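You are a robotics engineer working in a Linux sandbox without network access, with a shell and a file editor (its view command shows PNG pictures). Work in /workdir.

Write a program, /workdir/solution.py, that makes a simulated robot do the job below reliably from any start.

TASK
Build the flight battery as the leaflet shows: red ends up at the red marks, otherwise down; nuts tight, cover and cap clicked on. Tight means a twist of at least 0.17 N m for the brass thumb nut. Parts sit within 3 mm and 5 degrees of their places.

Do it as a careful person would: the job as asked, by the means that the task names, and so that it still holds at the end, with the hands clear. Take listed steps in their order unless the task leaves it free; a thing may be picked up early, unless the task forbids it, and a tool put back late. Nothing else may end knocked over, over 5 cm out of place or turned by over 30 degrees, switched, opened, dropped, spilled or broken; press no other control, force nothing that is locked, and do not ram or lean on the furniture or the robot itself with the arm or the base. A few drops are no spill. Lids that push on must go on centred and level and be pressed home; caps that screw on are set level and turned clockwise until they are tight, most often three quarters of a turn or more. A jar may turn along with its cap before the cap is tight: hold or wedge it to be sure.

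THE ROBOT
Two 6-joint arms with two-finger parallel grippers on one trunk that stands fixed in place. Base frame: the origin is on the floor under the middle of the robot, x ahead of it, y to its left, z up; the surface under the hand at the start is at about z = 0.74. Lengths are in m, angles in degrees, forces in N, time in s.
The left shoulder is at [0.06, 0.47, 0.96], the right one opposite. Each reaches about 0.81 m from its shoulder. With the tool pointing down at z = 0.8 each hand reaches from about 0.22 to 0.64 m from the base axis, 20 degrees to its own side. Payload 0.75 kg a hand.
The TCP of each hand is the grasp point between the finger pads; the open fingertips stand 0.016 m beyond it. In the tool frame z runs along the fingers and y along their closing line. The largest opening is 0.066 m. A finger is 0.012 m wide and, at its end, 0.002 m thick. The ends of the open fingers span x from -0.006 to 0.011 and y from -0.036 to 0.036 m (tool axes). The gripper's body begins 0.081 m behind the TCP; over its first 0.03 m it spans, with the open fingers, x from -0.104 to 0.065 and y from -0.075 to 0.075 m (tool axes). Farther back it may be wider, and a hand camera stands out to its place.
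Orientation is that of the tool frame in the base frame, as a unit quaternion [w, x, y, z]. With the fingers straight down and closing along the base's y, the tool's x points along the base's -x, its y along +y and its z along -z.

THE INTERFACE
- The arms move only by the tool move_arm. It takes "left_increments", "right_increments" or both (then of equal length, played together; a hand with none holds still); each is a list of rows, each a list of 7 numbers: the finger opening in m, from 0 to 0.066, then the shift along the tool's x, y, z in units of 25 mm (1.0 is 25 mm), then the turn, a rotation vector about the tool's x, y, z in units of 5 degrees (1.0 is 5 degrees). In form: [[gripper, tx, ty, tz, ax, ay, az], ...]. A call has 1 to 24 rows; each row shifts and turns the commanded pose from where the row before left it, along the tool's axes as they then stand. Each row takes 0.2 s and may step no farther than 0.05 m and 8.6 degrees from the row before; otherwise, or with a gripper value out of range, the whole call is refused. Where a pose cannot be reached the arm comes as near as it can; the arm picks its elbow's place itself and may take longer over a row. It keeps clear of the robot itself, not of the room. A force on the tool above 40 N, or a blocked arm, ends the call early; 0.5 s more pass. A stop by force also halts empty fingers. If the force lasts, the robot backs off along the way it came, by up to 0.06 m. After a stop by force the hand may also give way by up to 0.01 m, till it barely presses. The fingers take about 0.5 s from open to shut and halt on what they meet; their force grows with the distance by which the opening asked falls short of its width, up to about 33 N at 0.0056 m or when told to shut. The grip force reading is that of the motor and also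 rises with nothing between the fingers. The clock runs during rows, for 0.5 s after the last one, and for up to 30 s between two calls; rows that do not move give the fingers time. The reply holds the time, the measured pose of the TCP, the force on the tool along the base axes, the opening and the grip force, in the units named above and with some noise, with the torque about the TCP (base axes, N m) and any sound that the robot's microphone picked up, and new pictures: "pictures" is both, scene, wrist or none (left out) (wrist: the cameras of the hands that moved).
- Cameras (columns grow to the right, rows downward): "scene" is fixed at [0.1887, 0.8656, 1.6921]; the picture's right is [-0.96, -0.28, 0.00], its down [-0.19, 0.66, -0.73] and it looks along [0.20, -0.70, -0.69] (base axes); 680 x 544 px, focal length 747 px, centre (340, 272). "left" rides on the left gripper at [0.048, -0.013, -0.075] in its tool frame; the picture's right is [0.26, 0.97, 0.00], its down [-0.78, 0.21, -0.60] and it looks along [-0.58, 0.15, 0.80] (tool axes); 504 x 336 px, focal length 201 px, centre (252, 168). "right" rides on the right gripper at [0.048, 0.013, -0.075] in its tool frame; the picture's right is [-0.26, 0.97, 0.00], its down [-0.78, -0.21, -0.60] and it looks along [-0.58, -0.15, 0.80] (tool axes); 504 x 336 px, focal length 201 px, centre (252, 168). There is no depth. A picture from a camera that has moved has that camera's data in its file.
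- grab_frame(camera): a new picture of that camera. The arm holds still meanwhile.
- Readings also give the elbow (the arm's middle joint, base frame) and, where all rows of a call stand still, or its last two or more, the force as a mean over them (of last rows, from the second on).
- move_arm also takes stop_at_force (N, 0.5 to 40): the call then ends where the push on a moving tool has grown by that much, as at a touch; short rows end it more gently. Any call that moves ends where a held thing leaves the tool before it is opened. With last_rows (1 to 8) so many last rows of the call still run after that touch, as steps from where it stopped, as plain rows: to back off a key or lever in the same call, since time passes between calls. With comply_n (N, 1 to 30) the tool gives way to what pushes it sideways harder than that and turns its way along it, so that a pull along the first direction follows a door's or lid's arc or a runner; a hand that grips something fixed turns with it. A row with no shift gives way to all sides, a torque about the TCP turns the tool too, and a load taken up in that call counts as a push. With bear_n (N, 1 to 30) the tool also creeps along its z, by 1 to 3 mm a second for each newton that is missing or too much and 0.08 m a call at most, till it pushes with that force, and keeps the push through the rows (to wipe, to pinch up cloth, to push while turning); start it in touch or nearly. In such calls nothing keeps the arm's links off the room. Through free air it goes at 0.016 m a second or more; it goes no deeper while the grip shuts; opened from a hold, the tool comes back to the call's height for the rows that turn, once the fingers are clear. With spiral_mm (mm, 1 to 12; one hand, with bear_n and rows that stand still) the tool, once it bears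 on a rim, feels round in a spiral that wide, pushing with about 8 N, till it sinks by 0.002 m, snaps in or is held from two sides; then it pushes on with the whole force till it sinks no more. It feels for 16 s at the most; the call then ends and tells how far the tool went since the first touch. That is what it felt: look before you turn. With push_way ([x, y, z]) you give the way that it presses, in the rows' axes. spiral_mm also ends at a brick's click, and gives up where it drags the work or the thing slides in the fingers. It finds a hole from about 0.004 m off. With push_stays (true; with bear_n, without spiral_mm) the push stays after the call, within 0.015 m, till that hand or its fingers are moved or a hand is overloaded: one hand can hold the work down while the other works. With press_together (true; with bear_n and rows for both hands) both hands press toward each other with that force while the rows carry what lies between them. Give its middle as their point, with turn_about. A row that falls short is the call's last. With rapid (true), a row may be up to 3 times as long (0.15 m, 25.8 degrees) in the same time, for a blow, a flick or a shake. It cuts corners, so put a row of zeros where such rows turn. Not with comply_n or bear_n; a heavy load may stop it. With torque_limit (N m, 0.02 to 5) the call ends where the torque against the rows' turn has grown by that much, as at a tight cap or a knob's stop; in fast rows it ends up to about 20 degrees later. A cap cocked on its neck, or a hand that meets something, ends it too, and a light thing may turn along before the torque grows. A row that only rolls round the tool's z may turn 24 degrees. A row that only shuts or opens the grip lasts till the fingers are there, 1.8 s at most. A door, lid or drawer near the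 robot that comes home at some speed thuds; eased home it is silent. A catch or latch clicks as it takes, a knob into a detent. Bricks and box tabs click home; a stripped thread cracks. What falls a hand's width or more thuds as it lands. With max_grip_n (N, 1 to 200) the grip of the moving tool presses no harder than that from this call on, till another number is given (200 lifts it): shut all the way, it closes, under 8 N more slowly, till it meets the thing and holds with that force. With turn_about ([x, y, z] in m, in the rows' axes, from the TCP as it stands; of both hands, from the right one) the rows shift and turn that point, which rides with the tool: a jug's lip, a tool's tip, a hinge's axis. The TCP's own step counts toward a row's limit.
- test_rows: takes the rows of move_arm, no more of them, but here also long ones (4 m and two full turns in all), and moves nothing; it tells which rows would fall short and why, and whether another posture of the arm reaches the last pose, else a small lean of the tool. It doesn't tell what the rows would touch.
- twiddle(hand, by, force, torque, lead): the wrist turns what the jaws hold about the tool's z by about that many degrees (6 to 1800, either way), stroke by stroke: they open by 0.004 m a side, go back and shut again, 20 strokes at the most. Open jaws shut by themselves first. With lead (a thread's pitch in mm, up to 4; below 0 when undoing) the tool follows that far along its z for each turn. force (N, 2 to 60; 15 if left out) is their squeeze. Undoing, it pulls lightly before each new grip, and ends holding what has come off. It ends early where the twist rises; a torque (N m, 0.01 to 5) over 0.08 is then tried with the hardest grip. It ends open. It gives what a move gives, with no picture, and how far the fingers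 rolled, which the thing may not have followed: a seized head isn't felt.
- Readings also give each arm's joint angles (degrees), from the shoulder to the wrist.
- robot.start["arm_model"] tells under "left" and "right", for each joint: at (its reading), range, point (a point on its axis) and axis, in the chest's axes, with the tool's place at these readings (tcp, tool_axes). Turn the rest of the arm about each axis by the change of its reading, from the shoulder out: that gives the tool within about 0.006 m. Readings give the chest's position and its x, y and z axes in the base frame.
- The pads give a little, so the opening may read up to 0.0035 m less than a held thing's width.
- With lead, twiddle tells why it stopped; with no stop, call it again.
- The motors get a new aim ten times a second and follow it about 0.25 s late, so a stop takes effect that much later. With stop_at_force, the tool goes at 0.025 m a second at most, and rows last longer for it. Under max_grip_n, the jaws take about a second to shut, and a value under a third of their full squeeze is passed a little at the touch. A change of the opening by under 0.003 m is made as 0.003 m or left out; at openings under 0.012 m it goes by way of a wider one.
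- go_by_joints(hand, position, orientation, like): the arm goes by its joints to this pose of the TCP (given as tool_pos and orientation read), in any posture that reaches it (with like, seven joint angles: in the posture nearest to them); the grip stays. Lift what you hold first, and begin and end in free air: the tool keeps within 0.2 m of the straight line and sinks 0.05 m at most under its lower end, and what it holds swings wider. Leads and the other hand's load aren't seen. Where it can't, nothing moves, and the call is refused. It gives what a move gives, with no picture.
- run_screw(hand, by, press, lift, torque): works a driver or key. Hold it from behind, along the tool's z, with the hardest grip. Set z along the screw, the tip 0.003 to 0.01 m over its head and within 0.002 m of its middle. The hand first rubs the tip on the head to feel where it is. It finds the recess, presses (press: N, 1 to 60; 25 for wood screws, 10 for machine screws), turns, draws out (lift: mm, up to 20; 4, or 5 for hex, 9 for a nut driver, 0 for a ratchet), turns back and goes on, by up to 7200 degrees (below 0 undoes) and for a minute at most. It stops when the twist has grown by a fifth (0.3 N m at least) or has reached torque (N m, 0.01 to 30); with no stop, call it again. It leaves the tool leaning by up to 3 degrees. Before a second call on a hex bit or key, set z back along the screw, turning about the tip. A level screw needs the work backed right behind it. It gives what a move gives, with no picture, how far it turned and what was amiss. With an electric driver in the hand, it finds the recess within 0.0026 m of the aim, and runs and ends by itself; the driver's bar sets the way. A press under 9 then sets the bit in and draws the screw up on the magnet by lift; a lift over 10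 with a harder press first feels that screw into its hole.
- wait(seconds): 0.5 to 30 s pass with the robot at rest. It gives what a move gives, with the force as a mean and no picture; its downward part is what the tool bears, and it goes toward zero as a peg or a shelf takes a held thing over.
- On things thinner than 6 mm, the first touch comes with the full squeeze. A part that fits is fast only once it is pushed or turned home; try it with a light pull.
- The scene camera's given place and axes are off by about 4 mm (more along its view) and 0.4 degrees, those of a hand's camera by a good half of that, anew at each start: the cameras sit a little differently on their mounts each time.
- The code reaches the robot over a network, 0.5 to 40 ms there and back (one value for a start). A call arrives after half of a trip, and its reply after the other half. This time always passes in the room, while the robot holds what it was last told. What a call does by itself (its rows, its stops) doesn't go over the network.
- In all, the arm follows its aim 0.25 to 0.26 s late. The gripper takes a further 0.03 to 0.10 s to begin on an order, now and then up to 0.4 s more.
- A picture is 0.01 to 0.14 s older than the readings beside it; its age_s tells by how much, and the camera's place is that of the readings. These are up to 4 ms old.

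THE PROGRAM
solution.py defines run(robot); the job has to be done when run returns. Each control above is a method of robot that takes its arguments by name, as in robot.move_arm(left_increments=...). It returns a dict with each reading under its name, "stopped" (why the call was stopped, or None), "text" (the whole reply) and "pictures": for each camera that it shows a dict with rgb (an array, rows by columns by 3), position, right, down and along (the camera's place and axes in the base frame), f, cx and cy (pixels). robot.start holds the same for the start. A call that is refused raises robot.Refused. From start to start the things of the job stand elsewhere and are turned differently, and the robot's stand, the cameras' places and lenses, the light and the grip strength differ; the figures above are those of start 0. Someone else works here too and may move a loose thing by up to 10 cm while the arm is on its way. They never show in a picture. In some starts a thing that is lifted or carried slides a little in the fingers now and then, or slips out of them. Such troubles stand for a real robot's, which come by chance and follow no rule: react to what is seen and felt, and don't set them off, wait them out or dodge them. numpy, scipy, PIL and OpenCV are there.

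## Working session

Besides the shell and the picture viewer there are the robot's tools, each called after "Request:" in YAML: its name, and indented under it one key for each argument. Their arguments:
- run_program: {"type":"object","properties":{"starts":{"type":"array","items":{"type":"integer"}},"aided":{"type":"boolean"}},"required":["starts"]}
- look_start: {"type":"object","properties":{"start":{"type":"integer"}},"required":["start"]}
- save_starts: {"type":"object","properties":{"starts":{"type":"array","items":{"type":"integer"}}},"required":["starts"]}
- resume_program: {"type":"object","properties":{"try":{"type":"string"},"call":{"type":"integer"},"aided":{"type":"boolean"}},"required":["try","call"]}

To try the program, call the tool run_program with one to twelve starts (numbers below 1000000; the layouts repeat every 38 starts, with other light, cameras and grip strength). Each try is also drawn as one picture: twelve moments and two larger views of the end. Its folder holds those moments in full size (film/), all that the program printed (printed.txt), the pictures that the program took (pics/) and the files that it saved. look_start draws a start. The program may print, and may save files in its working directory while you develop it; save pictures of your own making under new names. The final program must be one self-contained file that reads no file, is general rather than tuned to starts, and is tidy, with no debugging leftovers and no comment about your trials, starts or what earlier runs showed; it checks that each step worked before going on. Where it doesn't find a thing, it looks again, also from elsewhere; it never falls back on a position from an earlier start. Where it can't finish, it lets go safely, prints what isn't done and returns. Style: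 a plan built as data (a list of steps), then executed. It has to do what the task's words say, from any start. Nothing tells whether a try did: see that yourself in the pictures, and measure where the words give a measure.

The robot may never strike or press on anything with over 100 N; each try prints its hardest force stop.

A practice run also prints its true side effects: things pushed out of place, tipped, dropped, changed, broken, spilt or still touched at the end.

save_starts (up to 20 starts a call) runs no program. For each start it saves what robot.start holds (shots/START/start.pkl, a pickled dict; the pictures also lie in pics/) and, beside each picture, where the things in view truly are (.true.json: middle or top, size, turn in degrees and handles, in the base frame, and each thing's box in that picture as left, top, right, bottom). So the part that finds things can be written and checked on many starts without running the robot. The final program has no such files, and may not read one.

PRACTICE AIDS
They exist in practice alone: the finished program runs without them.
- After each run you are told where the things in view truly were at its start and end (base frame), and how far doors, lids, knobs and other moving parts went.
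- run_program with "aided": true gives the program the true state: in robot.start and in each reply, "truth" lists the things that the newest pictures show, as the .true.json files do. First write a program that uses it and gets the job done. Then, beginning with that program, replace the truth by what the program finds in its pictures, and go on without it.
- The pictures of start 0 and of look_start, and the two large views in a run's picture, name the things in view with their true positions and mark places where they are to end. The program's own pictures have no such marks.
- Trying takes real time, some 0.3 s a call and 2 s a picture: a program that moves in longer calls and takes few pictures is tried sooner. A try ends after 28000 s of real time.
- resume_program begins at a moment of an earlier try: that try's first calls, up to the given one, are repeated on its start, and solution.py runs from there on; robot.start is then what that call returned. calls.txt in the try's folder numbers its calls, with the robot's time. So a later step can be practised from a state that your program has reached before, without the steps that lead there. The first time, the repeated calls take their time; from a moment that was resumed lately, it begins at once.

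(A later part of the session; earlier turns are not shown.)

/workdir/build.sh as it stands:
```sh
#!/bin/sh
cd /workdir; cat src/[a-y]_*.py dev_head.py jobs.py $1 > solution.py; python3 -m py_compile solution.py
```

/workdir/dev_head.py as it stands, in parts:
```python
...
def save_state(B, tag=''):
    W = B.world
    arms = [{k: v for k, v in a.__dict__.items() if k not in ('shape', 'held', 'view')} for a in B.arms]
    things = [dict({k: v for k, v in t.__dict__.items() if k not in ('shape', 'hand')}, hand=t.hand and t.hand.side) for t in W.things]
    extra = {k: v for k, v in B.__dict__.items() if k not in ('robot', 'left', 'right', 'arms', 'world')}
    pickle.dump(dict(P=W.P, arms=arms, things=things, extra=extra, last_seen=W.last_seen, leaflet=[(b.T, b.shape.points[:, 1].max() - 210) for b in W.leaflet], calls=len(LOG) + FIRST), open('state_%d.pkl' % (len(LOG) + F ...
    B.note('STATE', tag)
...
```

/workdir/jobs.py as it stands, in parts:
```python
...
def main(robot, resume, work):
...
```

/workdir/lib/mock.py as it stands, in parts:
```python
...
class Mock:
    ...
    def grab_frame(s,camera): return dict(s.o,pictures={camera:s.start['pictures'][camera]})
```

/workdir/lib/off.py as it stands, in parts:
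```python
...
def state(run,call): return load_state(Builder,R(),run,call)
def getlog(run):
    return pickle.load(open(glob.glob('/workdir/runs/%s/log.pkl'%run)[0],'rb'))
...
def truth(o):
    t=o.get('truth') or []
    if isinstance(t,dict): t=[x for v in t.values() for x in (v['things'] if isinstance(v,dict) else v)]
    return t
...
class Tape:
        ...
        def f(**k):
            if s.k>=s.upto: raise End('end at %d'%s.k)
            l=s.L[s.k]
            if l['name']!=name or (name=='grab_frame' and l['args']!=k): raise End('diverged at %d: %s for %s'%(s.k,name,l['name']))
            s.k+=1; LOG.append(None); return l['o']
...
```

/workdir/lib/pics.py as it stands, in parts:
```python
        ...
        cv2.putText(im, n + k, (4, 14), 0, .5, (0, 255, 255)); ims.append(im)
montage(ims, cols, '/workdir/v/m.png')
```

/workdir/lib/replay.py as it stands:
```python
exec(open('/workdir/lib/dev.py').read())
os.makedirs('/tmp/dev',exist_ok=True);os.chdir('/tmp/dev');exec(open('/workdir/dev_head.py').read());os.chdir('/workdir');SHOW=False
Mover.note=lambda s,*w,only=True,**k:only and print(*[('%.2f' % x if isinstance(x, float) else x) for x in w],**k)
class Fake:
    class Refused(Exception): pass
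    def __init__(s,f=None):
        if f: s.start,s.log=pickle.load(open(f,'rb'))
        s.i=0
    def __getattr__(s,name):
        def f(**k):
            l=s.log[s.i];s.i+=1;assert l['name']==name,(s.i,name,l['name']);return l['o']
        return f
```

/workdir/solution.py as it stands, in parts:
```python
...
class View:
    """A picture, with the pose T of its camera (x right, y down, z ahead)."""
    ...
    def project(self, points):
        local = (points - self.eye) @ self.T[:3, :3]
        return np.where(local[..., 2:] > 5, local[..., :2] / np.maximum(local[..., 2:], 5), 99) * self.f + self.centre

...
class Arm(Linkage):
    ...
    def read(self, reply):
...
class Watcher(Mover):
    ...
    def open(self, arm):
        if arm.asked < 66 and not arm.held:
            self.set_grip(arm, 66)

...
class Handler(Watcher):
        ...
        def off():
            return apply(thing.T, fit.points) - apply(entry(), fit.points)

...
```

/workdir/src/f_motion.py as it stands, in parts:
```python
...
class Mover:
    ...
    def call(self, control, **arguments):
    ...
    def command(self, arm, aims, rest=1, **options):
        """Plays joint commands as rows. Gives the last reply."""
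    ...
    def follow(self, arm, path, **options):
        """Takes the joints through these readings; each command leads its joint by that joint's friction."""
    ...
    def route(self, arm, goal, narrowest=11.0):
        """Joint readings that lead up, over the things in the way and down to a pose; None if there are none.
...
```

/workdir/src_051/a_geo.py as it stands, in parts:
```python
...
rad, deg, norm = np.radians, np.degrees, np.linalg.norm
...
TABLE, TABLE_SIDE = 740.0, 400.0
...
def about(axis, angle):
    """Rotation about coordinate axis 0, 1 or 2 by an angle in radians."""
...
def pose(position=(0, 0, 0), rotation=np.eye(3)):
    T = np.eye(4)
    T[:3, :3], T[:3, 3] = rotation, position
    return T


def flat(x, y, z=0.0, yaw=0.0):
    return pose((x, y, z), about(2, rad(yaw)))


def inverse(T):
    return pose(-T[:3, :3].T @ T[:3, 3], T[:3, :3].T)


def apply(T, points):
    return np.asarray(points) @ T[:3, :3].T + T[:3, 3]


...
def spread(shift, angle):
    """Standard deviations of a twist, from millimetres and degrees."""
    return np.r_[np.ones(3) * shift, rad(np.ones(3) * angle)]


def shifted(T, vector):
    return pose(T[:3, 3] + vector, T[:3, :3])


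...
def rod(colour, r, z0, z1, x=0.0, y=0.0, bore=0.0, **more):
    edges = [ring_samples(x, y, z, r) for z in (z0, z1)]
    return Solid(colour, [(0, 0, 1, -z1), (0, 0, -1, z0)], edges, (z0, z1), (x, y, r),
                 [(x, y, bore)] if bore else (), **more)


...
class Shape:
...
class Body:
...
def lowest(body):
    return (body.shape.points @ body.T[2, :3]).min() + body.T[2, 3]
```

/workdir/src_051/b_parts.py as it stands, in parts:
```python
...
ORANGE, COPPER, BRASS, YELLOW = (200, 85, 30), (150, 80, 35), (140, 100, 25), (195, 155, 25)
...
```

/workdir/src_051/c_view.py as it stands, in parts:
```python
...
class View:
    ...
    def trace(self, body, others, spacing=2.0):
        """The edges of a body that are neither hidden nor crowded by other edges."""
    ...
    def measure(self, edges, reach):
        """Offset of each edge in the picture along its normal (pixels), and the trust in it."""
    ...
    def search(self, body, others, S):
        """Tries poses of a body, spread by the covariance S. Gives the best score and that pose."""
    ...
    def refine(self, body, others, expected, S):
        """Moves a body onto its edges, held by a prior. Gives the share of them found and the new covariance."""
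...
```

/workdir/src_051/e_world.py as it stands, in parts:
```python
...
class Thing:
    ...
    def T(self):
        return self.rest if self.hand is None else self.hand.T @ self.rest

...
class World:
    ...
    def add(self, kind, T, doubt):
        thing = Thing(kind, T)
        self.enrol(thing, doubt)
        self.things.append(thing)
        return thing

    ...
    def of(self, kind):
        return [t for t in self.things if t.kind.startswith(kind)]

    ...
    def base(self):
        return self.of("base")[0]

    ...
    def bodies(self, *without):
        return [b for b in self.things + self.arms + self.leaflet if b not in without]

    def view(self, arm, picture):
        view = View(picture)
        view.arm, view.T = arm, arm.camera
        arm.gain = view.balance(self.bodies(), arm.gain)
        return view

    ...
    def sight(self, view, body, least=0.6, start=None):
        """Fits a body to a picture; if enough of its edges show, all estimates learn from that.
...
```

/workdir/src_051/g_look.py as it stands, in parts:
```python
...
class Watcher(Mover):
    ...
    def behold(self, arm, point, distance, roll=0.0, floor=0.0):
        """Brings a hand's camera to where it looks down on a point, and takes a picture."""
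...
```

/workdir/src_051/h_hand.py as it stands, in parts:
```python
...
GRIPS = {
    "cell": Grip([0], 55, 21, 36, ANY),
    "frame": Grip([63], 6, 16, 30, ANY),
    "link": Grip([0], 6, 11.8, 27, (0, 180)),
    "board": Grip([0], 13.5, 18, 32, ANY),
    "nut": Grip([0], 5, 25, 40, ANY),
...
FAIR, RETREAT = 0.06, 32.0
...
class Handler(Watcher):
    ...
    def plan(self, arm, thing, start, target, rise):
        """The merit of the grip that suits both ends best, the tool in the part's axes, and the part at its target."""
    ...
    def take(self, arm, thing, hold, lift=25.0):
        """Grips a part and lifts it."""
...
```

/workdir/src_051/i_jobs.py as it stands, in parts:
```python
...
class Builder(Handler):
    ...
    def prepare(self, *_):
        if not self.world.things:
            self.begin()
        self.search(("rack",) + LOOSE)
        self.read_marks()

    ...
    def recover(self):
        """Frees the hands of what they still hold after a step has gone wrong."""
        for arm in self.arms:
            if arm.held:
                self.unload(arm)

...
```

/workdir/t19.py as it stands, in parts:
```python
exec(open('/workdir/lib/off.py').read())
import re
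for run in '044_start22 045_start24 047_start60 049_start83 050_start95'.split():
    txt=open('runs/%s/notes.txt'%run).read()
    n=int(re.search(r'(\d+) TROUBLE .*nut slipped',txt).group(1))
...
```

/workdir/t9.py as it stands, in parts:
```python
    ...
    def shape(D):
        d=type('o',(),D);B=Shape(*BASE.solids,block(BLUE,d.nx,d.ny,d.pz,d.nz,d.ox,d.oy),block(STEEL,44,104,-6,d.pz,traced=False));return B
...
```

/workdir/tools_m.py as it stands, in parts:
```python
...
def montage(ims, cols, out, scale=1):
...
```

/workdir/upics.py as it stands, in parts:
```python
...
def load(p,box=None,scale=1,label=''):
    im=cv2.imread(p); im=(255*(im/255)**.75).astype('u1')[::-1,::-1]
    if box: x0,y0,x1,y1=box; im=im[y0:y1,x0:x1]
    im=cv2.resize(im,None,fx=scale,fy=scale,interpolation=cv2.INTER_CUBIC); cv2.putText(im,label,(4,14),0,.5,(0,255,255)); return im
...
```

```bash
cd /workdir; cp -r src src_053; cat jobs.py; cat e.py; cat > drop2.py <<'EOF'
def work(B):
    rng = np.random.default_rng(int(1e4 * abs(B.robot.start['left_tool_pos'][0])))
    B.prepare(); W = B.world; arm = B.right
    def true(kind, p):
        tr = B.robot.grab_frame(camera='right')['truth']
        if isinstance(tr, dict): tr = [x for v in tr.values() for x in (v['things'] if isinstance(v, dict) else v)]
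        ts = [t for t in tr if ('brass' if kind == 'nut' else 'connector cap') in t['name'] and all(norm(1000 * np.array(t['centre'][:2]) - o.T[:2, 3]) > 8 for o in W.of(kind))]
        return min(ts, key=lambda t: norm(1000 * np.array(t['centre'][:2]) - p[:2]), default=None)
    for kind in ('cap', 'nut', 'nut'):
        for _ in range(4):
            try:
                loose = [t for t in W.of(kind) if not t.placed]
                if not loose: break
                o = max([(*B.plan(arm, t, t.T, W.base.T @ flat(0, -63, 105), 20), t) for t in loose[:4]], key=lambda o: o[0])
                if o[0] < FAIR: print(kind, 'no grip'); o[3].placed = True; break
                _, hold, final, thing = o
                B.take(arm, thing, hold)
                path = B.route(arm, shifted(final @ inverse(thing.rest), 24 * Z))
                k = max(1, int(len(path) * rng.uniform(0.15, 0.5)))
                B.follow(arm, path[:k], rest=0); T = thing.T
                arm.held = None; W.things.remove(thing); arm.asked = GRIPS[kind].width + 5
                B.command(arm, [], rest=4); B.call('wait', seconds=3)
                B.behold(arm, np.r_[T[:2, 3], TABLE], 230, 0, 860); t = true(kind, T[:3, 3])
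                if t is None: print(kind, 'lost'); break
                p = 1000 * np.array(t['centre'])
                print(kind, 'from', int(T[2, 3] - TABLE), 'moved', int(norm(p[:2] - T[:2, 3])), 'z', round(p[2], 1), 'tilt', t['tilt'], end=' | ')
                if t['tilt'] < 10 and p[2] < 749:
                    W.add(kind, flat(*p[:2], TABLE), spread((2, 2, .2), (.1, .1, 5))); continue
                save_state(B, 'fallen')
                for d, r in ((140, 0), (170, 40), (190, -40), (230, 0), (260, 50)):
                    with contextlib.suppress(Trouble): B.behold(arm, p, d, r); W.sight(arm.view, W.base); save_state(B, 'view')
                x = W.add(kind, flat(*p[:2], TABLE), spread((2, 2, .2), (.1, .1, 5))); x.placed = True
                break
            except Trouble as e: print(kind, 'TROUBLE', e); B.recover(); break
def run(robot): main(robot, None, work)
EOF
./build.sh drop2.py
```

```text
Builder.mark = save_state
def do(B, steps):
    left = execute(B, steps)
    if left: print('NOT DONE from', left[0].name)

def main(robot, resume, work):
    global BENCH
    robot = Spy(robot); start = robot.start
    BENCH = B = load_state(Builder, robot, *resume) if resume else Builder(robot)
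    t = time.process_time()
    try: work(B)
    except Trouble as e: print('TROUBLE', e)
    finally: pickle.dump((start, LOG), open('log.pkl', 'wb')); save_state(B, 'end')
    print(len(LOG), round(time.process_time() - t))
def work(B):
    [t for t in B.world.of('link') if t.placed and abs(t.T[1,3]+43)<8][0].placed=False
    do(B, PLAN[12:15])
def run(robot): main(robot, ('047_start78', 429), work)
```

Request:
run_program:
  starts: [2,4,9,30,34,36]
  aided: true

```text
start 2: the program ran to its end; ended at 286 s after 178 calls; force stops 0; side effects: none; picture: runs/054_start2/film.png
truly, at the start (base frame, m): round cell middle [0.403, 0.189, 0.781], turned 65.0 degrees; round cell middle [0.449, 0.168, 0.781], turned 65.0 degrees; round cell middle [0.382, 0.144, 0.781], turned 65.0 degrees; round cell middle [0.428, 0.123, 0.781], turned 65.0 degrees; round cell middle [0.361, 0.098, 0.781], turned 65.0 degrees; round cell middle [0.407, 0.077, 0.781], turned 65.0 degrees; round cell middle [0.34, 0.053, 0.781], turned 65.0 degrees; round cell middle [0.386, 0.032, 0.781], turned 65.0 degrees; link frame middle [0.559, 0.229, 0.748], turned -72.0 degrees; copper link middle [0.407, -0.064, 0.746], turned -61.0 degrees; copper link middle [0.457, -0.132, 0.746], turned -71.0 degrees; copper link middle [0.431, -0.231, 0.746], turned -69.0 degrees; copper link middle [0.467, -0.279, 0.746], turned -74.0 degrees; balance board middle [0.559, -0.25, 0.756], turned -94.0 degrees; brass thumb nut middle [0.474, -0.384, 0.747], turned -99.0 degrees; brass thumb nut middle [0.541, -0.4, 0.747], turned -98.0 degrees
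truly, at the end (base frame, m): round cell middle [0.403, 0.189, 0.781], turned 65.0 degrees; round cell middle [0.449, 0.168, 0.781], turned 65.0 degrees; round cell middle [0.382, 0.144, 0.781], turned 65.0 degrees; round cell middle [0.428, 0.123, 0.781], turned 65.0 degrees; round cell middle [0.361, 0.098, 0.781], turned 65.0 degrees; round cell middle [0.407, 0.077, 0.781], turned 65.0 degrees; round cell middle [0.34, 0.053, 0.781], turned 65.0 degrees; round cell middle [0.386, 0.032, 0.781], turned 65.0 degrees; link frame middle [0.559, 0.229, 0.748], turned -72.0 degrees; copper link middle [0.407, -0.064, 0.746], turned -61.0 degrees; copper link middle [0.457, -0.132, 0.746], turned -71.0 degrees; copper link middle [0.467, -0.279, 0.746], turned -74.0 degrees; balance board middle [0.559, -0.25, 0.756], turned -94.0 degrees; brass thumb nut middle [0.511, -0.26, 0.747], turned 86.0 degrees; brass thumb nut middle [0.563, -0.326, 0.749], turned -103.0 degrees; battery cover middle [0.645, -0.236, 0.78], turned -83.0 degrees
cap lost
nut from 125 moved 1 z 747.0 tilt 0 | nut from 116 moved 37 z 747.0 tilt 180 | nut from 85 moved 2 z 747.0 tilt 0 | nut from 126 moved 2 z 747.0 tilt 0 | nut from 128 moved 2 z 747.0 tilt 0 | nut from 135 moved 9 z 749.0 tilt 18 | 178 15

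start 4: the program ran to its end; ended at 240 s after 145 calls; force stops 0; side effects: none; picture: runs/054_start4/film.png
truly, at the start (base frame, m): round cell middle [0.424, 0.241, 0.781], turned 61.0 degrees; round cell middle [0.468, 0.217, 0.781], turned 61.0 degrees; round cell middle [0.4, 0.197, 0.781], turned 61.0 degrees; round cell middle [0.444, 0.173, 0.781], turned 61.0 degrees; round cell middle [0.376, 0.153, 0.781], turned 61.0 degrees; round cell middle [0.42, 0.13, 0.781], turned 61.0 degrees; round cell middle [0.352, 0.11, 0.781], turned 61.0 degrees; round cell middle [0.396, 0.086, 0.781], turned 61.0 degrees; link frame middle [0.635, 0.26, 0.748], turned -91.0 degrees; copper link middle [0.425, -0.078, 0.746], turned -95.0 degrees; copper link middle [0.384, -0.121, 0.746], turned -61.0 degrees; copper link middle [0.455, -0.222, 0.746], turned -103.0 degrees; copper link middle [0.381, -0.33, 0.746], turned -59.0 degrees; balance board middle [0.548, -0.242, 0.756], turned -91.0 degrees; brass thumb nut middle [0.467, -0.383, 0.747], turned -100.0 degrees; brass thumb nut middle [0.616, -0.375, 0.747], turned -90.0 degrees
truly, at the end (base frame, m): round cell middle [0.424, 0.241, 0.781], turned 61.0 degrees; round cell middle [0.468, 0.217, 0.781], turned 61.0 degrees; round cell middle [0.4, 0.197, 0.781], turned 61.0 degrees; round cell middle [0.444, 0.173, 0.781], turned 61.0 degrees; round cell middle [0.376, 0.153, 0.781], turned 61.0 degrees; round cell middle [0.42, 0.13, 0.781], turned 61.0 degrees; round cell middle [0.352, 0.11, 0.781], turned 61.0 degrees; round cell middle [0.396, 0.086, 0.781], turned 61.0 degrees; link frame middle [0.635, 0.26, 0.748], turned -91.0 degrees; copper link middle [0.425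, -0.078, 0.746], turned -95.0 degrees; copper link middle [0.384, -0.121, 0.746], turned -61.0 degrees; copper link middle [0.455, -0.222, 0.746], turned -103.0 degrees; copper link middle [0.381, -0.33, 0.746], turned -59.0 degrees; balance board middle [0.548, -0.242, 0.756], turned -91.0 degrees; brass thumb nut middle [0.537, -0.375, 0.752], turned 10.0 degrees; brass thumb nut middle [0.614, -0.303, 0.826], turned -86.0 degrees
cap lost
nut from 127 moved 4 z 747.0 tilt 0 | nut from 115 moved 81 z 747.0 tilt 0 | nut from 131 moved 45 z 752.0 tilt 90 | nut from 112 moved 6 z 826.0 tilt 0 | 145 15

start 9: the program ran to its end; ended at 239 s after 139 calls; force stops 0; side effects: none; picture: runs/054_start9/film.png
truly, at the start (base frame, m): round cell middle [0.325, 0.232, 0.781], turned 125.0 degrees; round cell middle [0.366, 0.261, 0.781], turned 125.0 degrees; round cell middle [0.353, 0.191, 0.781], turned 125.0 degrees; round cell middle [0.394, 0.22, 0.781], turned 125.0 degrees; round cell middle [0.382, 0.15, 0.781], turned 125.0 degrees; round cell middle [0.423, 0.179, 0.781], turned 125.0 degrees; round cell middle [0.41, 0.109, 0.781], turned 125.0 degrees; round cell middle [0.451, 0.137, 0.781], turned 125.0 degrees; link frame middle [0.602, 0.197, 0.748], turned -99.0 degrees; copper link middle [0.45, -0.168, 0.746], turned -108.0 degrees; copper link middle [0.422, -0.246, 0.746], turned -95.0 degrees; copper link middle [0.39, -0.199, 0.746], turned -102.0 degrees; copper link middle [0.404, -0.323, 0.746], turned -120.0 degrees; balance board middle [0.545, -0.229, 0.756], turned -95.0 degrees; brass thumb nut middle [0.547, -0.342, 0.747], turned -102.0 degrees; brass thumb nut middle [0.628, -0.398, 0.747], turned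 -104.0 degrees
truly, at the end (base frame, m): round cell middle [0.325, 0.232, 0.781], turned 125.0 degrees; round cell middle [0.366, 0.261, 0.781], turned 125.0 degrees; round cell middle [0.353, 0.191, 0.781], turned 125.0 degrees; round cell middle [0.394, 0.22, 0.781], turned 125.0 degrees; round cell middle [0.382, 0.15, 0.781], turned 125.0 degrees; round cell middle [0.423, 0.179, 0.781], turned 125.0 degrees; round cell middle [0.41, 0.109, 0.781], turned 125.0 degrees; round cell middle [0.451, 0.137, 0.781], turned 125.0 degrees; link frame middle [0.602, 0.197, 0.748], turned -99.0 degrees; copper link middle [0.422, -0.246, 0.746], turned -95.0 degrees; copper link middle [0.39, -0.199, 0.746], turned -102.0 degrees; copper link middle [0.404, -0.323, 0.746], turned -120.0 degrees; balance board middle [0.545, -0.229, 0.756], turned -95.0 degrees; brass thumb nut middle [0.586, -0.304, 0.752], turned -92.0 degrees; brass thumb nut middle [0.6, -0.348, 0.747], turned -61.0 degrees; battery cover middle [0.642, -0.235, 0.78], turned -82.0 degrees
cap lost
nut from 104 moved 4 z 747.0 tilt 0 | nut from 108 moved 26 z 747.0 tilt 180 | nut from 126 moved 3 z 747.0 tilt 0 | nut from 120 moved 29 z 752.0 tilt 90 | 139 15

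start 30: the program ran to its end; ended at 249 s after 162 calls; force stops 0; side effects: none; picture: runs/054_start30/film.png
truly, at the start (base frame, m): round cell middle [0.391, 0.289, 0.781], turned 94.0 degrees; round cell middle [0.441, 0.293, 0.781], turned 94.0 degrees; round cell middle [0.395, 0.239, 0.781], turned 94.0 degrees; round cell middle [0.444, 0.243, 0.781], turned 94.0 degrees; round cell middle [0.398, 0.189, 0.781], turned 94.0 degrees; round cell middle [0.448, 0.193, 0.781], turned 94.0 degrees; round cell middle [0.402, 0.14, 0.781], turned 94.0 degrees; round cell middle [0.451, 0.143, 0.781], turned 94.0 degrees; link frame middle [0.611, 0.254, 0.748], turned -96.0 degrees; copper link middle [0.379, -0.159, 0.746], turned -70.0 degrees; copper link middle [0.519, -0.214, 0.746], turned -113.0 degrees; copper link middle [0.438, -0.181, 0.746], turned -84.0 degrees; copper link middle [0.355, -0.279, 0.746], turned -110.0 degrees; balance board middle [0.591, -0.233, 0.756], turned -91.0 degrees; brass thumb nut middle [0.534, -0.415, 0.747], turned -53.0 degrees; brass thumb nut middle [0.588, -0.38, 0.747], turned -75.0 degrees
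truly, at the end (base frame, m): round cell middle [0.391, 0.289, 0.781], turned 94.0 degrees; round cell middle [0.441, 0.293, 0.781], turned 94.0 degrees; round cell middle [0.395, 0.239, 0.781], turned 94.0 degrees; round cell middle [0.444, 0.243, 0.781], turned 94.0 degrees; round cell middle [0.398, 0.189, 0.781], turned 94.0 degrees; round cell middle [0.448, 0.193, 0.781], turned 94.0 degrees; round cell middle [0.402, 0.14, 0.781], turned 94.0 degrees; round cell middle [0.451, 0.143, 0.781], turned 94.0 degrees; link frame middle [0.611, 0.254, 0.748], turned -96.0 degrees; copper link middle [0.519, -0.214, 0.746], turned -113.0 degrees; copper link middle [0.355, -0.279, 0.746], turned -110.0 degrees; balance board middle [0.591, -0.233, 0.756], turned -91.0 degrees; brass thumb nut middle [0.549, -0.463, 0.747], turned 60.0 degrees; brass thumb nut middle [0.611, -0.278, 0.749], turned -66.0 degrees; battery cover middle [0.672, -0.218, 0.78], turned -91.0 degrees; connector cap middle [0.699, -0.379, 0.747], turned -70.0 degrees
cap lost
nut from 112 moved 63 z 747.0 tilt 0 | nut from 103 moved 98 z 747.0 tilt 180 | nut from 105 moved 3 z 747.0 tilt 0 | nut from 107 moved 2 z 747.0 tilt 0 | nut from 128 moved 2 z 749.0 tilt 0 | 162 14

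start 34: the program ran to its end; ended at 206 s after 136 calls; force stops 0; side effects: none; picture: runs/054_start34/film.png
truly, at the start (base frame, m): round cell middle [0.482, 0.297, 0.781], turned 104.0 degrees; round cell middle [0.531, 0.309, 0.781], turned 104.0 degrees; round cell middle [0.494, 0.248, 0.781], turned 104.0 degrees; round cell middle [0.543, 0.26, 0.781], turned 104.0 degrees; round cell middle [0.506, 0.2, 0.781], turned 104.0 degrees; round cell middle [0.555, 0.212, 0.781], turned 104.0 degrees; round cell middle [0.518, 0.151, 0.781], turned 104.0 degrees; round cell middle [0.567, 0.163, 0.781], turned 104.0 degrees; link frame middle [0.668, 0.141, 0.748], turned -94.0 degrees; copper link middle [0.37, -0.121, 0.746], turned -66.0 degrees; copper link middle [0.457, -0.159, 0.746], turned -100.0 degrees; copper link middle [0.348, -0.25, 0.746], turned -101.0 degrees; copper link middle [0.465, -0.373, 0.746], turned -91.0 degrees; balance board middle [0.564, -0.236, 0.756], turned -82.0 degrees; brass thumb nut middle [0.565, -0.35, 0.747], turned -84.0 degrees; brass thumb nut middle [0.594, -0.397, 0.747], turned -63.0 degrees
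truly, at the end (base frame, m): round cell middle [0.482, 0.297, 0.781], turned 104.0 degrees; round cell middle [0.531, 0.309, 0.781], turned 104.0 degrees; round cell middle [0.494, 0.248, 0.781], turned 104.0 degrees; round cell middle [0.543, 0.26, 0.781], turned 104.0 degrees; round cell middle [0.506, 0.2, 0.781], turned 104.0 degrees; round cell middle [0.555, 0.212, 0.781], turned 104.0 degrees; round cell middle [0.518, 0.151, 0.781], turned 104.0 degrees; round cell middle [0.567, 0.163, 0.781], turned 104.0 degrees; link frame middle [0.668, 0.141, 0.748], turned -94.0 degrees; copper link middle [0.37, -0.121, 0.746], turned -66.0 degrees; copper link middle [0.457, -0.159, 0.746], turned -100.0 degrees; copper link middle [0.465, -0.373, 0.746], turned -91.0 degrees; balance board middle [0.564, -0.236, 0.756], turned -82.0 degrees; brass thumb nut middle [0.565, -0.35, 0.747], turned -84.0 degrees; brass thumb nut middle [0.6, -0.275, 0.747], turned -68.0 degrees; battery cover middle [0.658, -0.257, 0.78], turned -78.0 degrees
cap lost
nut from 108 moved 11 z 747.0 tilt 0 | nut from 105 moved 9 z 747.0 tilt 0 | nut from 110 moved 8 z 747.0 tilt 0 | nut from 126 moved 8 z 747.0 tilt 0 | nut TROUBLE the nut slipped out of the fingers
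136 16

start 36: the program ran to its end; ended at 182 s after 96 calls; force stops 0; side effects: none; picture: runs/054_start36/film.png
truly, at the start (base frame, m): round cell middle [0.462, 0.295, 0.781], turned 104.0 degrees; round cell middle [0.511, 0.307, 0.781], turned 104.0 degrees; round cell middle [0.474, 0.246, 0.781], turned 104.0 degrees; round cell middle [0.522, 0.258, 0.781], turned 104.0 degrees; round cell middle [0.485, 0.198, 0.781], turned 104.0 degrees; round cell middle [0.534, 0.21, 0.781], turned 104.0 degrees; round cell middle [0.497, 0.149, 0.781], turned 104.0 degrees; round cell middle [0.546, 0.161, 0.781], turned 104.0 degrees; link frame middle [0.642, 0.176, 0.748], turned -99.0 degrees; copper link middle [0.477, -0.196, 0.746], turned -91.0 degrees; copper link middle [0.355, -0.143, 0.746], turned -73.0 degrees; copper link middle [0.427, -0.244, 0.746], turned -81.0 degrees; copper link middle [0.341, -0.202, 0.746], turned -90.0 degrees; balance board middle [0.56, -0.239, 0.756], turned -88.0 degrees; brass thumb nut middle [0.542, -0.394, 0.747], turned -72.0 degrees; brass thumb nut middle [0.604, -0.399, 0.747], turned -97.0 degrees
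truly, at the end (base frame, m): round cell middle [0.462, 0.295, 0.781], turned 104.0 degrees; round cell middle [0.511, 0.307, 0.781], turned 104.0 degrees; round cell middle [0.474, 0.246, 0.781], turned 104.0 degrees; round cell middle [0.522, 0.258, 0.781], turned 104.0 degrees; round cell middle [0.485, 0.198, 0.781], turned 104.0 degrees; round cell middle [0.534, 0.21, 0.781], turned 104.0 degrees; round cell middle [0.497, 0.149, 0.781], turned 104.0 degrees; round cell middle [0.546, 0.161, 0.781], turned 104.0 degrees; link frame middle [0.642, 0.176, 0.748], turned -99.0 degrees; copper link middle [0.477, -0.196, 0.746], turned -91.0 degrees; copper link middle [0.355, -0.143, 0.746], turned -73.0 degrees; copper link middle [0.427, -0.244, 0.746], turned -81.0 degrees; copper link middle [0.341, -0.202, 0.746], turned -90.0 degrees; balance board middle [0.56, -0.239, 0.756], turned -88.0 degrees; brass thumb nut middle [0.59, -0.406, 0.747], turned -115.0 degrees; brass thumb nut middle [0.643, -0.396, 0.747], turned -60.0 degrees
cap no grip
nut from 121 moved 74 z 750.0 tilt 41 | nut from 102 moved 37 z 747.0 tilt 180 | 96 13
```

```bash
cd /workdir; cp v/final_053.py solution.py; cat > t20.py <<'EOF'
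exec(open('/workdir/lib/off.py').read())
import re
CASES=[]
for st in (2,4,9,30,36):
    run='054_start%d'%st; start,L=getlog(run)
    marks=re.findall(r'(\d+) STATE (fallen|view)',open('runs/%s/notes.txt'%run).read())
    for n,what in marks:
        n=int(n)
        if what=='fallen':
            B=state(run,n); known=[o.T[:2,3] for o in B.world.of('nut')]
            t=[t for t in truth(L[n-1]['o']) if 'brass' in t['name'] and all(norm(1000*np.array(t['centre'][:2])-k)>8 for k in known)]
            t=min(t,key=lambda t:norm(1000*np.array(t['centre'][:2])-B.right.T[:2,3]))
            CASES.append(dict(run=run,t=t,views=[]))
        CASES[-1]['views'].append((n,{k:v for k,v in L[n-1]['o']['pictures']['right'].items()}))
pickle.dump(CASES,open('v/fallen.pkl','wb'))
ims=[]
for c in CASES:
    print(c['run'],c['t']['centre'],c['t']['tilt'],c['t']['yaw'],[n for n,_ in c['views']])
    if c['t']['tilt']<30: continue
    for n,p in c['views'][1:4]:
        v=View(p); u=v.project(1000*np.array(c['t']['centre'])).astype(int)
        im=np.pad(np.array(p['rgb'])[...,::-1],((40,40),(40,40),(0,0)))[u[1]+8:u[1]+72,u[0]+8:u[0]+72][::-1,::-1]
        im=cv2.resize(im,None,fx=3,fy=3,interpolation=cv2.INTER_CUBIC); cv2.putText(im,'%s %d'%(c['run'][9:],c['t']['tilt']),(4,14),0,.5,(0,255,255)); ims.append(im)
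montage(ims,6,'/workdir/v/m.png')
EOF
OMP_NUM_THREADS=1 python3 t20.py
```

```text
054_start2 [0.511, -0.26, 0.747] 180 86.0 [81, 83, 85, 87, 89, 91]
054_start2 [0.563, -0.326, 0.749] 18 -103.0 [168, 170, 172, 174, 176, 178]
054_start4 [0.537, -0.375, 0.752] 90 10.0 [103, 105, 107, 109, 111, 113]
054_start4 [0.614, -0.303, 0.826] 0 -86.0 [135, 137, 139, 141, 143, 145]
054_start9 [0.6, -0.348, 0.747] 180 -61.0 [80, 82, 84, 86, 88, 90]
054_start9 [0.586, -0.304, 0.752] 90 -92.0 [129, 131, 133, 135, 137, 139]
054_start30 [0.549, -0.463, 0.747] 180 60.0 [85, 87, 89, 91, 93, 95]
054_start30 [0.611, -0.278, 0.749] 0 -66.0 [152, 154, 156, 158, 160, 162]
054_start36 [0.586, -0.41, 0.75] 41 -109.0 [56, 58, 60, 62, 64, 66]
054_start36 [0.643, -0.396, 0.747] 180 -60.0 [85, 87, 89, 92, 94, 96]
```

View /workdir/v/m.png

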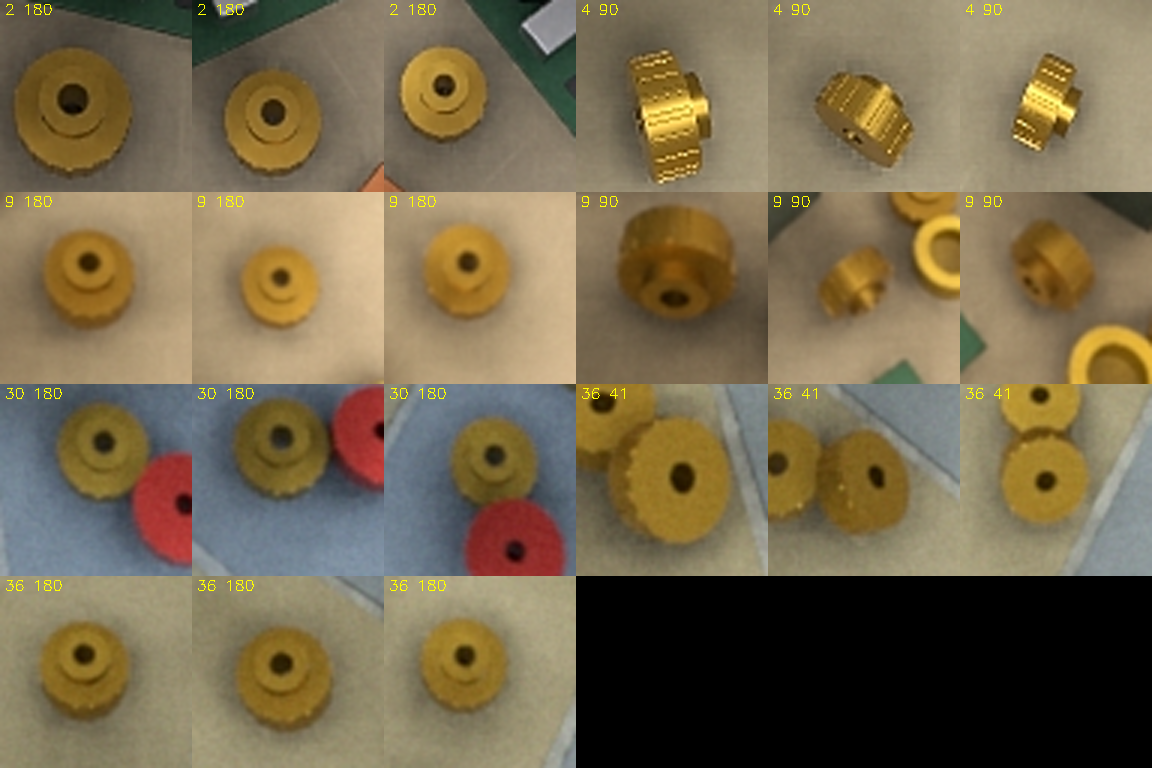

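```bash
cd /workdir; cat > t21.py <<'EOF'
exec(open('/workdir/lib/off.py').read())
CASES=pickle.load(open('v/fallen.pkl','rb'))
def tipped(shape,angle):
    R=about(1,rad(angle)); T=pose(-R@shape.middle*(1,1,0),R)
    return shifted(T,-lowest(Body('',shape,T))*Z)
data=[]
for c in CASES:
    if c['t']['tilt']<30: continue
    for n,p in c['views'][1:4]:
        B=state(c['run'],n); v=B.world.view(B.right,p); data.append((c,B,v))
def fit(shape,c,B,v,T0=None):
    p=1000*np.array(c['t']['centre']); tilt=c['t']['tilt']; others=B.world.bodies()
    S=np.diag(spread((4,4,1.2),(1.2,1.2,8))**2)
    if T0 is None:
        gs=[Body('nut',shape,flat(*p[:2],TABLE,yaw)@tipped(shape,tilt)) for yaw in (range(0,360,20) if tilt<170 else [0])]
        T0=max((v.search(g,others,S) for g in gs),key=lambda f:f[0])[1]
    b=Body('nut',shape,T0); s=v.refine(b,others,T0,S)[0]
    return s,b.T
def mk(rc,zw,rw=12.5,bore=3.3): return Shape(rod(BRASS,rw,zw,14,bore=bore),rod(BRASS,rc,0,zw+.5,bore=bore))
Ts=[fit(mk(6.7,4.7),*d)[1] for d in data]
for rc in (6,6.5,7,7.5,8):
    print(rc,[ (zw,round(float(np.mean([fit(mk(rc,zw),*d,T)[0] for d,T in zip(data,Ts)])),2)) for zw in (3.5,4,4.5,5,5.5)])
print([round(float(fit(mk(7,4.5),*d,T)[0]),2) for d,T in zip(data,Ts)])
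for rw,bore in ((12.2,3.3),(12.5,3.0),(12.8,3.3),(12.5,3.3)): print(rw,bore,round(float(np.mean([fit(mk(7,4.5,rw,bore),*d,T)[0] for d,T in zip(data,Ts)])),2))
EOF
OMP_NUM_THREADS=1 python3 t21.py; grep -n "def spot" -A24 src/e_world.py; grep -n "def adopt" -A12 src/e_world.py; grep -n "def free_spots" -A14 src/h_hand.py
```

```text
6 [(3.5, 0.66), (4, 0.67), (4.5, 0.67), (5, 0.66), (5.5, 0.66)]
6.5 [(3.5, 0.67), (4, 0.67), (4.5, 0.68), (5, 0.67), (5.5, 0.65)]
7 [(3.5, 0.67), (4, 0.69), (4.5, 0.67), (5, 0.66), (5.5, 0.66)]
7.5 [(3.5, 0.67), (4, 0.68), (4.5, 0.67), (5, 0.66), (5.5, 0.66)]
8 [(3.5, 0.66), (4, 0.67), (4.5, 0.67), (5, 0.66), (5.5, 0.64)]
[0.46, 0.48, 0.42, 0.54, 0.88, 0.56, 0.86, 0.74, 0.58, 0.72, 0.6, 0.53, 0.39, 0.64, 0.49, 0.8, 0.88, 0.98, 0.92, 0.86, 0.72]
12.2 3.3 0.67
12.5 3.0 0.68
12.8 3.3 0.67
12.5 3.3 0.67
151:    def spot(self, view, kind, bounds, shape):
152-        """Bodies of this kind that a picture shows on the table, apart from the known things; each with its stance."""
153-        look, others = LOOKS[kind], self.bodies()
154-        rough = 12.0 if kind == "cell" else max(4.0, 0.14 * shape.radius)
155-        S = np.diag(spread((rough, rough, 0.3 * rough), (1.2, 1.2, 5 if len(look.yaws) > 1 else 2)) ** 2)
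156-        for (x, y), stance in itertools.product(view.blobs(look, others, bounds)[:8], STANCES.get(kind, [np.eye(4)])):
157-            guesses = [Body(kind, shape, flat(x, y, TABLE, yaw) @ stance) for yaw in look.yaws]
158-            if max(view.bare(guess, others) for guess in guesses[::3]) < look.bare - 0.05:
159-                continue
160-            T = max((view.search(guess, others, S) for guess in guesses), key=lambda found: found[0])[1]
161-            probes = [Body(kind, shape, T @ flat(0, along)) for along in REPEATS.get(kind, [0])]
162-            shares = [view.refine(probe, others, probe.T, S)[0] or 0 for probe in probes]
163-            share, probe = max(shares), probes[np.argmax(shares)]
164-            view.last = share, view.bare(probe, others), view.likeness(probe, others)  # dev
165-            if share > 0.62 and view.bare(probe, others) > look.bare and view.likeness(probe, others) > look.likeness:
166-                if kind not in ("nut", "cap") or round_kind(view, probe, others) == kind:
167-                    yield probe, stance
168-                    others = self.bodies()
169-
170-    def find_leaflet(self, view):
171-        """The leaflet stands behind the base. It is given a wide berth till a picture shows just where."""
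172-        T = flat(*apply(self.base.T, (235, 0, 0))[:2], TABLE)
173-        probe, others = Body("leaflet", leaflet_shape(0, 0), T), self.bodies(*self.leaflet)
174-        S = np.diag(spread((8, 40, 1), (0.5, 0.5, 2.5)) ** 2)
175-        probe.T = view.search(probe, others, S)[1]
181:    def adopt(self, view, probe, stance):
182-        """Makes a spotted body a known thing."""
183-        foot = probe.T @ inverse(stance)
184-        T = flat(*foot[:2, 3], TABLE, yaw_of(foot)) @ stance
185-        thing = self.add(probe.kind, T, spread((30, 30, 0.5 if probe.kind == "base" else 0.2), (0.1, 0.1, 10)))
186-        thing.shape = probe.shape
187-        if not self.sight(view, thing, start=probe.T):
188-            self.things.remove(thing)
189-
190-
191-def family(kind):
192-    return kind.split(",")[0]
193-
251:    def free_spots(self, arm, thing, hold):
252-        """Poses on the table, the nearest first, at which a hand can leave a part well clear of the others."""
253-        others, yaw = self.world.bodies(thing, *self.arms), yaw_of(thing.T)
254-        turns = range(-180, 180, 30) if family(thing.kind) in ROUND else (0, -15, 15, -35, 35)
255-        places = itertools.product(range(370, 620, 30), range(-360, 331, 30))
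256-        for x, y in sorted(places, key=lambda place: norm(place - thing.T[:2, 3])):
257-            for T in (flat(x, y, TABLE, yaw + more) for more in turns):
258-                if (ease(arm, T @ hold) > 0.4 and clearance(Body(thing.kind, thing.shape, T), others, 30) >= 30
259-                        and self.merit(arm, T @ hold, GRIPS[family(thing.kind)].opening, 35, thing) > 0.4):
260-                    yield T
261-                    if family(thing.kind) in ROUND:
262-                        break
263-
264-    def set_down(self, arm, spot, height=20.0):
265-        """Leaves the held part on the table."""
```

```bash
cd /workdir; cat > t22.py <<'EOF'
exec(open('/workdir/t21.py').read().split('Ts=[')[0])
ims=[]
for c,B,v in data:
    sh=mk(7,4.5); s,T=fit(sh,c,B,v); b=Body('nut',sh,T); e=v.trace(b,B.world.bodies()); off,tr=v.measure(e,1.5)
    u=v.project(apply(T,sh.middle)).astype(int); lo=u-24; k=4
    im=np.pad(np.clip(v.rgb,0,255).astype('u1')[...,::-1],((40,40),(40,40),(0,0)))[lo[1]+40:lo[1]+88,lo[0]+40:lo[0]+88]
    im=cv2.resize(im,None,fx=k,fy=k,interpolation=cv2.INTER_CUBIC)
    for p,o,t,f in zip(e.pixel,off,tr,e.firm):
        cv2.circle(im,tuple(np.round(((p+.5-lo)*k-.5)*16).astype(int)),26 if f else 14,(0,255,0) if t>.3 and abs(o)<.8 else (0,0,255) if t>.3 else (255,0,255),-1,cv2.LINE_AA,4)
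    im=np.ascontiguousarray(im[::-1,::-1]); cv2.putText(im,'%.2f'%s,(4,14),0,.5,(0,255,255)); ims.append(im)
montage(ims,6,'/workdir/v/m.png')
EOF
OMP_NUM_THREADS=1 python3 t22.py
```

```text
(no output)
```

View /workdir/v/m.png

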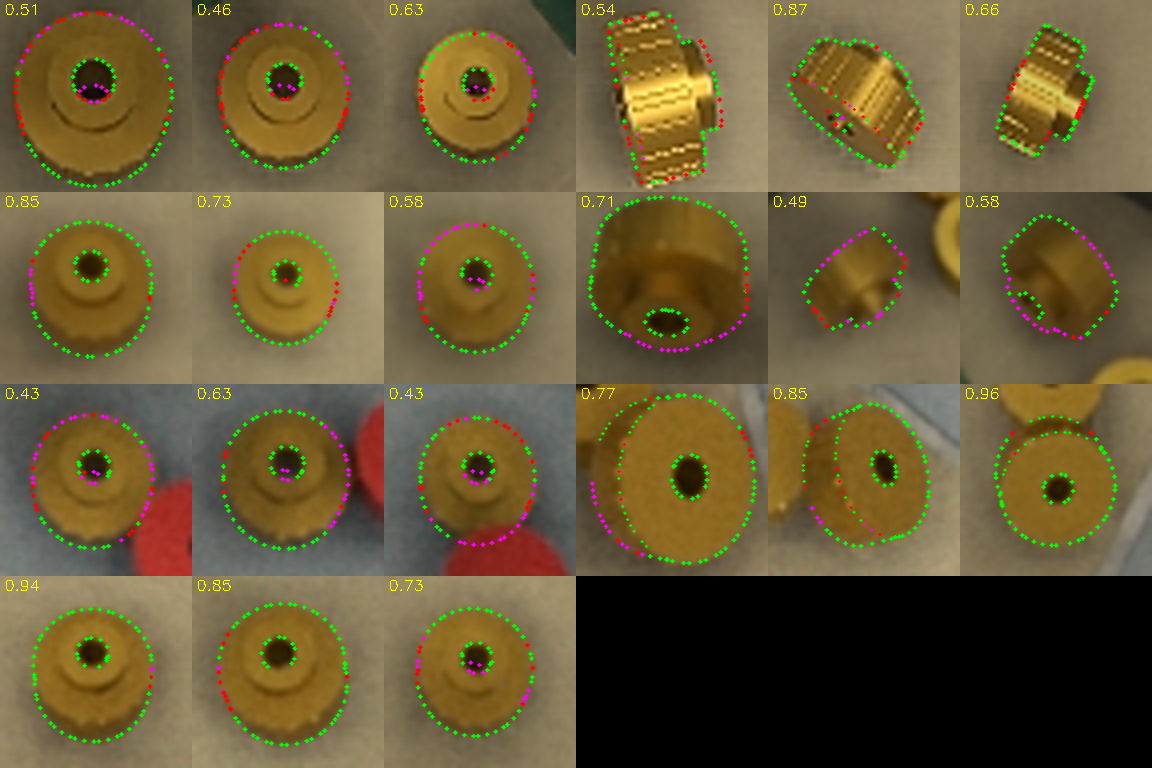

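```bash
cd /workdir && cmp solution.py v/final_053.py && echo same && wc -l solution.py src/*.py && ls && ls -d runs/* tries/* 2>/dev/null | tail -20
```

```text
same
  1955 solution.py
   227 src/a_geo.py
   106 src/b_parts.py
   253 src/c_view.py
   129 src/d_arm.py
   205 src/e_world.py
   224 src/f_motion.py
   234 src/g_look.py
   316 src/h_hand.py
   288 src/i_jobs.py
  3937 total
__pycache__
bench.py
build.sh
cases
check.py
dev_head.py
drop1.py
drop2.py
e.py
ex.py
final.py
full.py
head.py
insp.py
jobs.py
lib
linkfit.py
moved.py
nuts.py
p1.py
pics
planall.py
rackfit.py
runs
shots
slid2.py
slides.py
solution.py
src
src_034
src_039
src_040
src_042
src_044
src_045
src_047
src_049
src_051
src_053
start0
stat_lower.py
t.py
t1.py
t10.py
t11.py
t12.py
t13.py
t14.py
t15.py
t16.py
t17.py
t18.py
t19.py
t2.py
t20.py
t21.py
t22.py
t3.py
t4.py
t5.py
t6.py
t7.py
t8.py
t9.py
tail.py
tools_m.py
tr.py
upics.py
v
worst.py
runs/052_start35
runs/052_start67
runs/053_start219
runs/053_start220
runs/053_start221
runs/053_start222
runs/053_start223
runs/053_start224
runs/053_start225
runs/053_start226
runs/053_start227
runs/053_start228
runs/053_start229
runs/053_start230
runs/054_start2
runs/054_start30
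runs/054_start34
runs/054_start36
runs/054_start4
runs/054_start9
```

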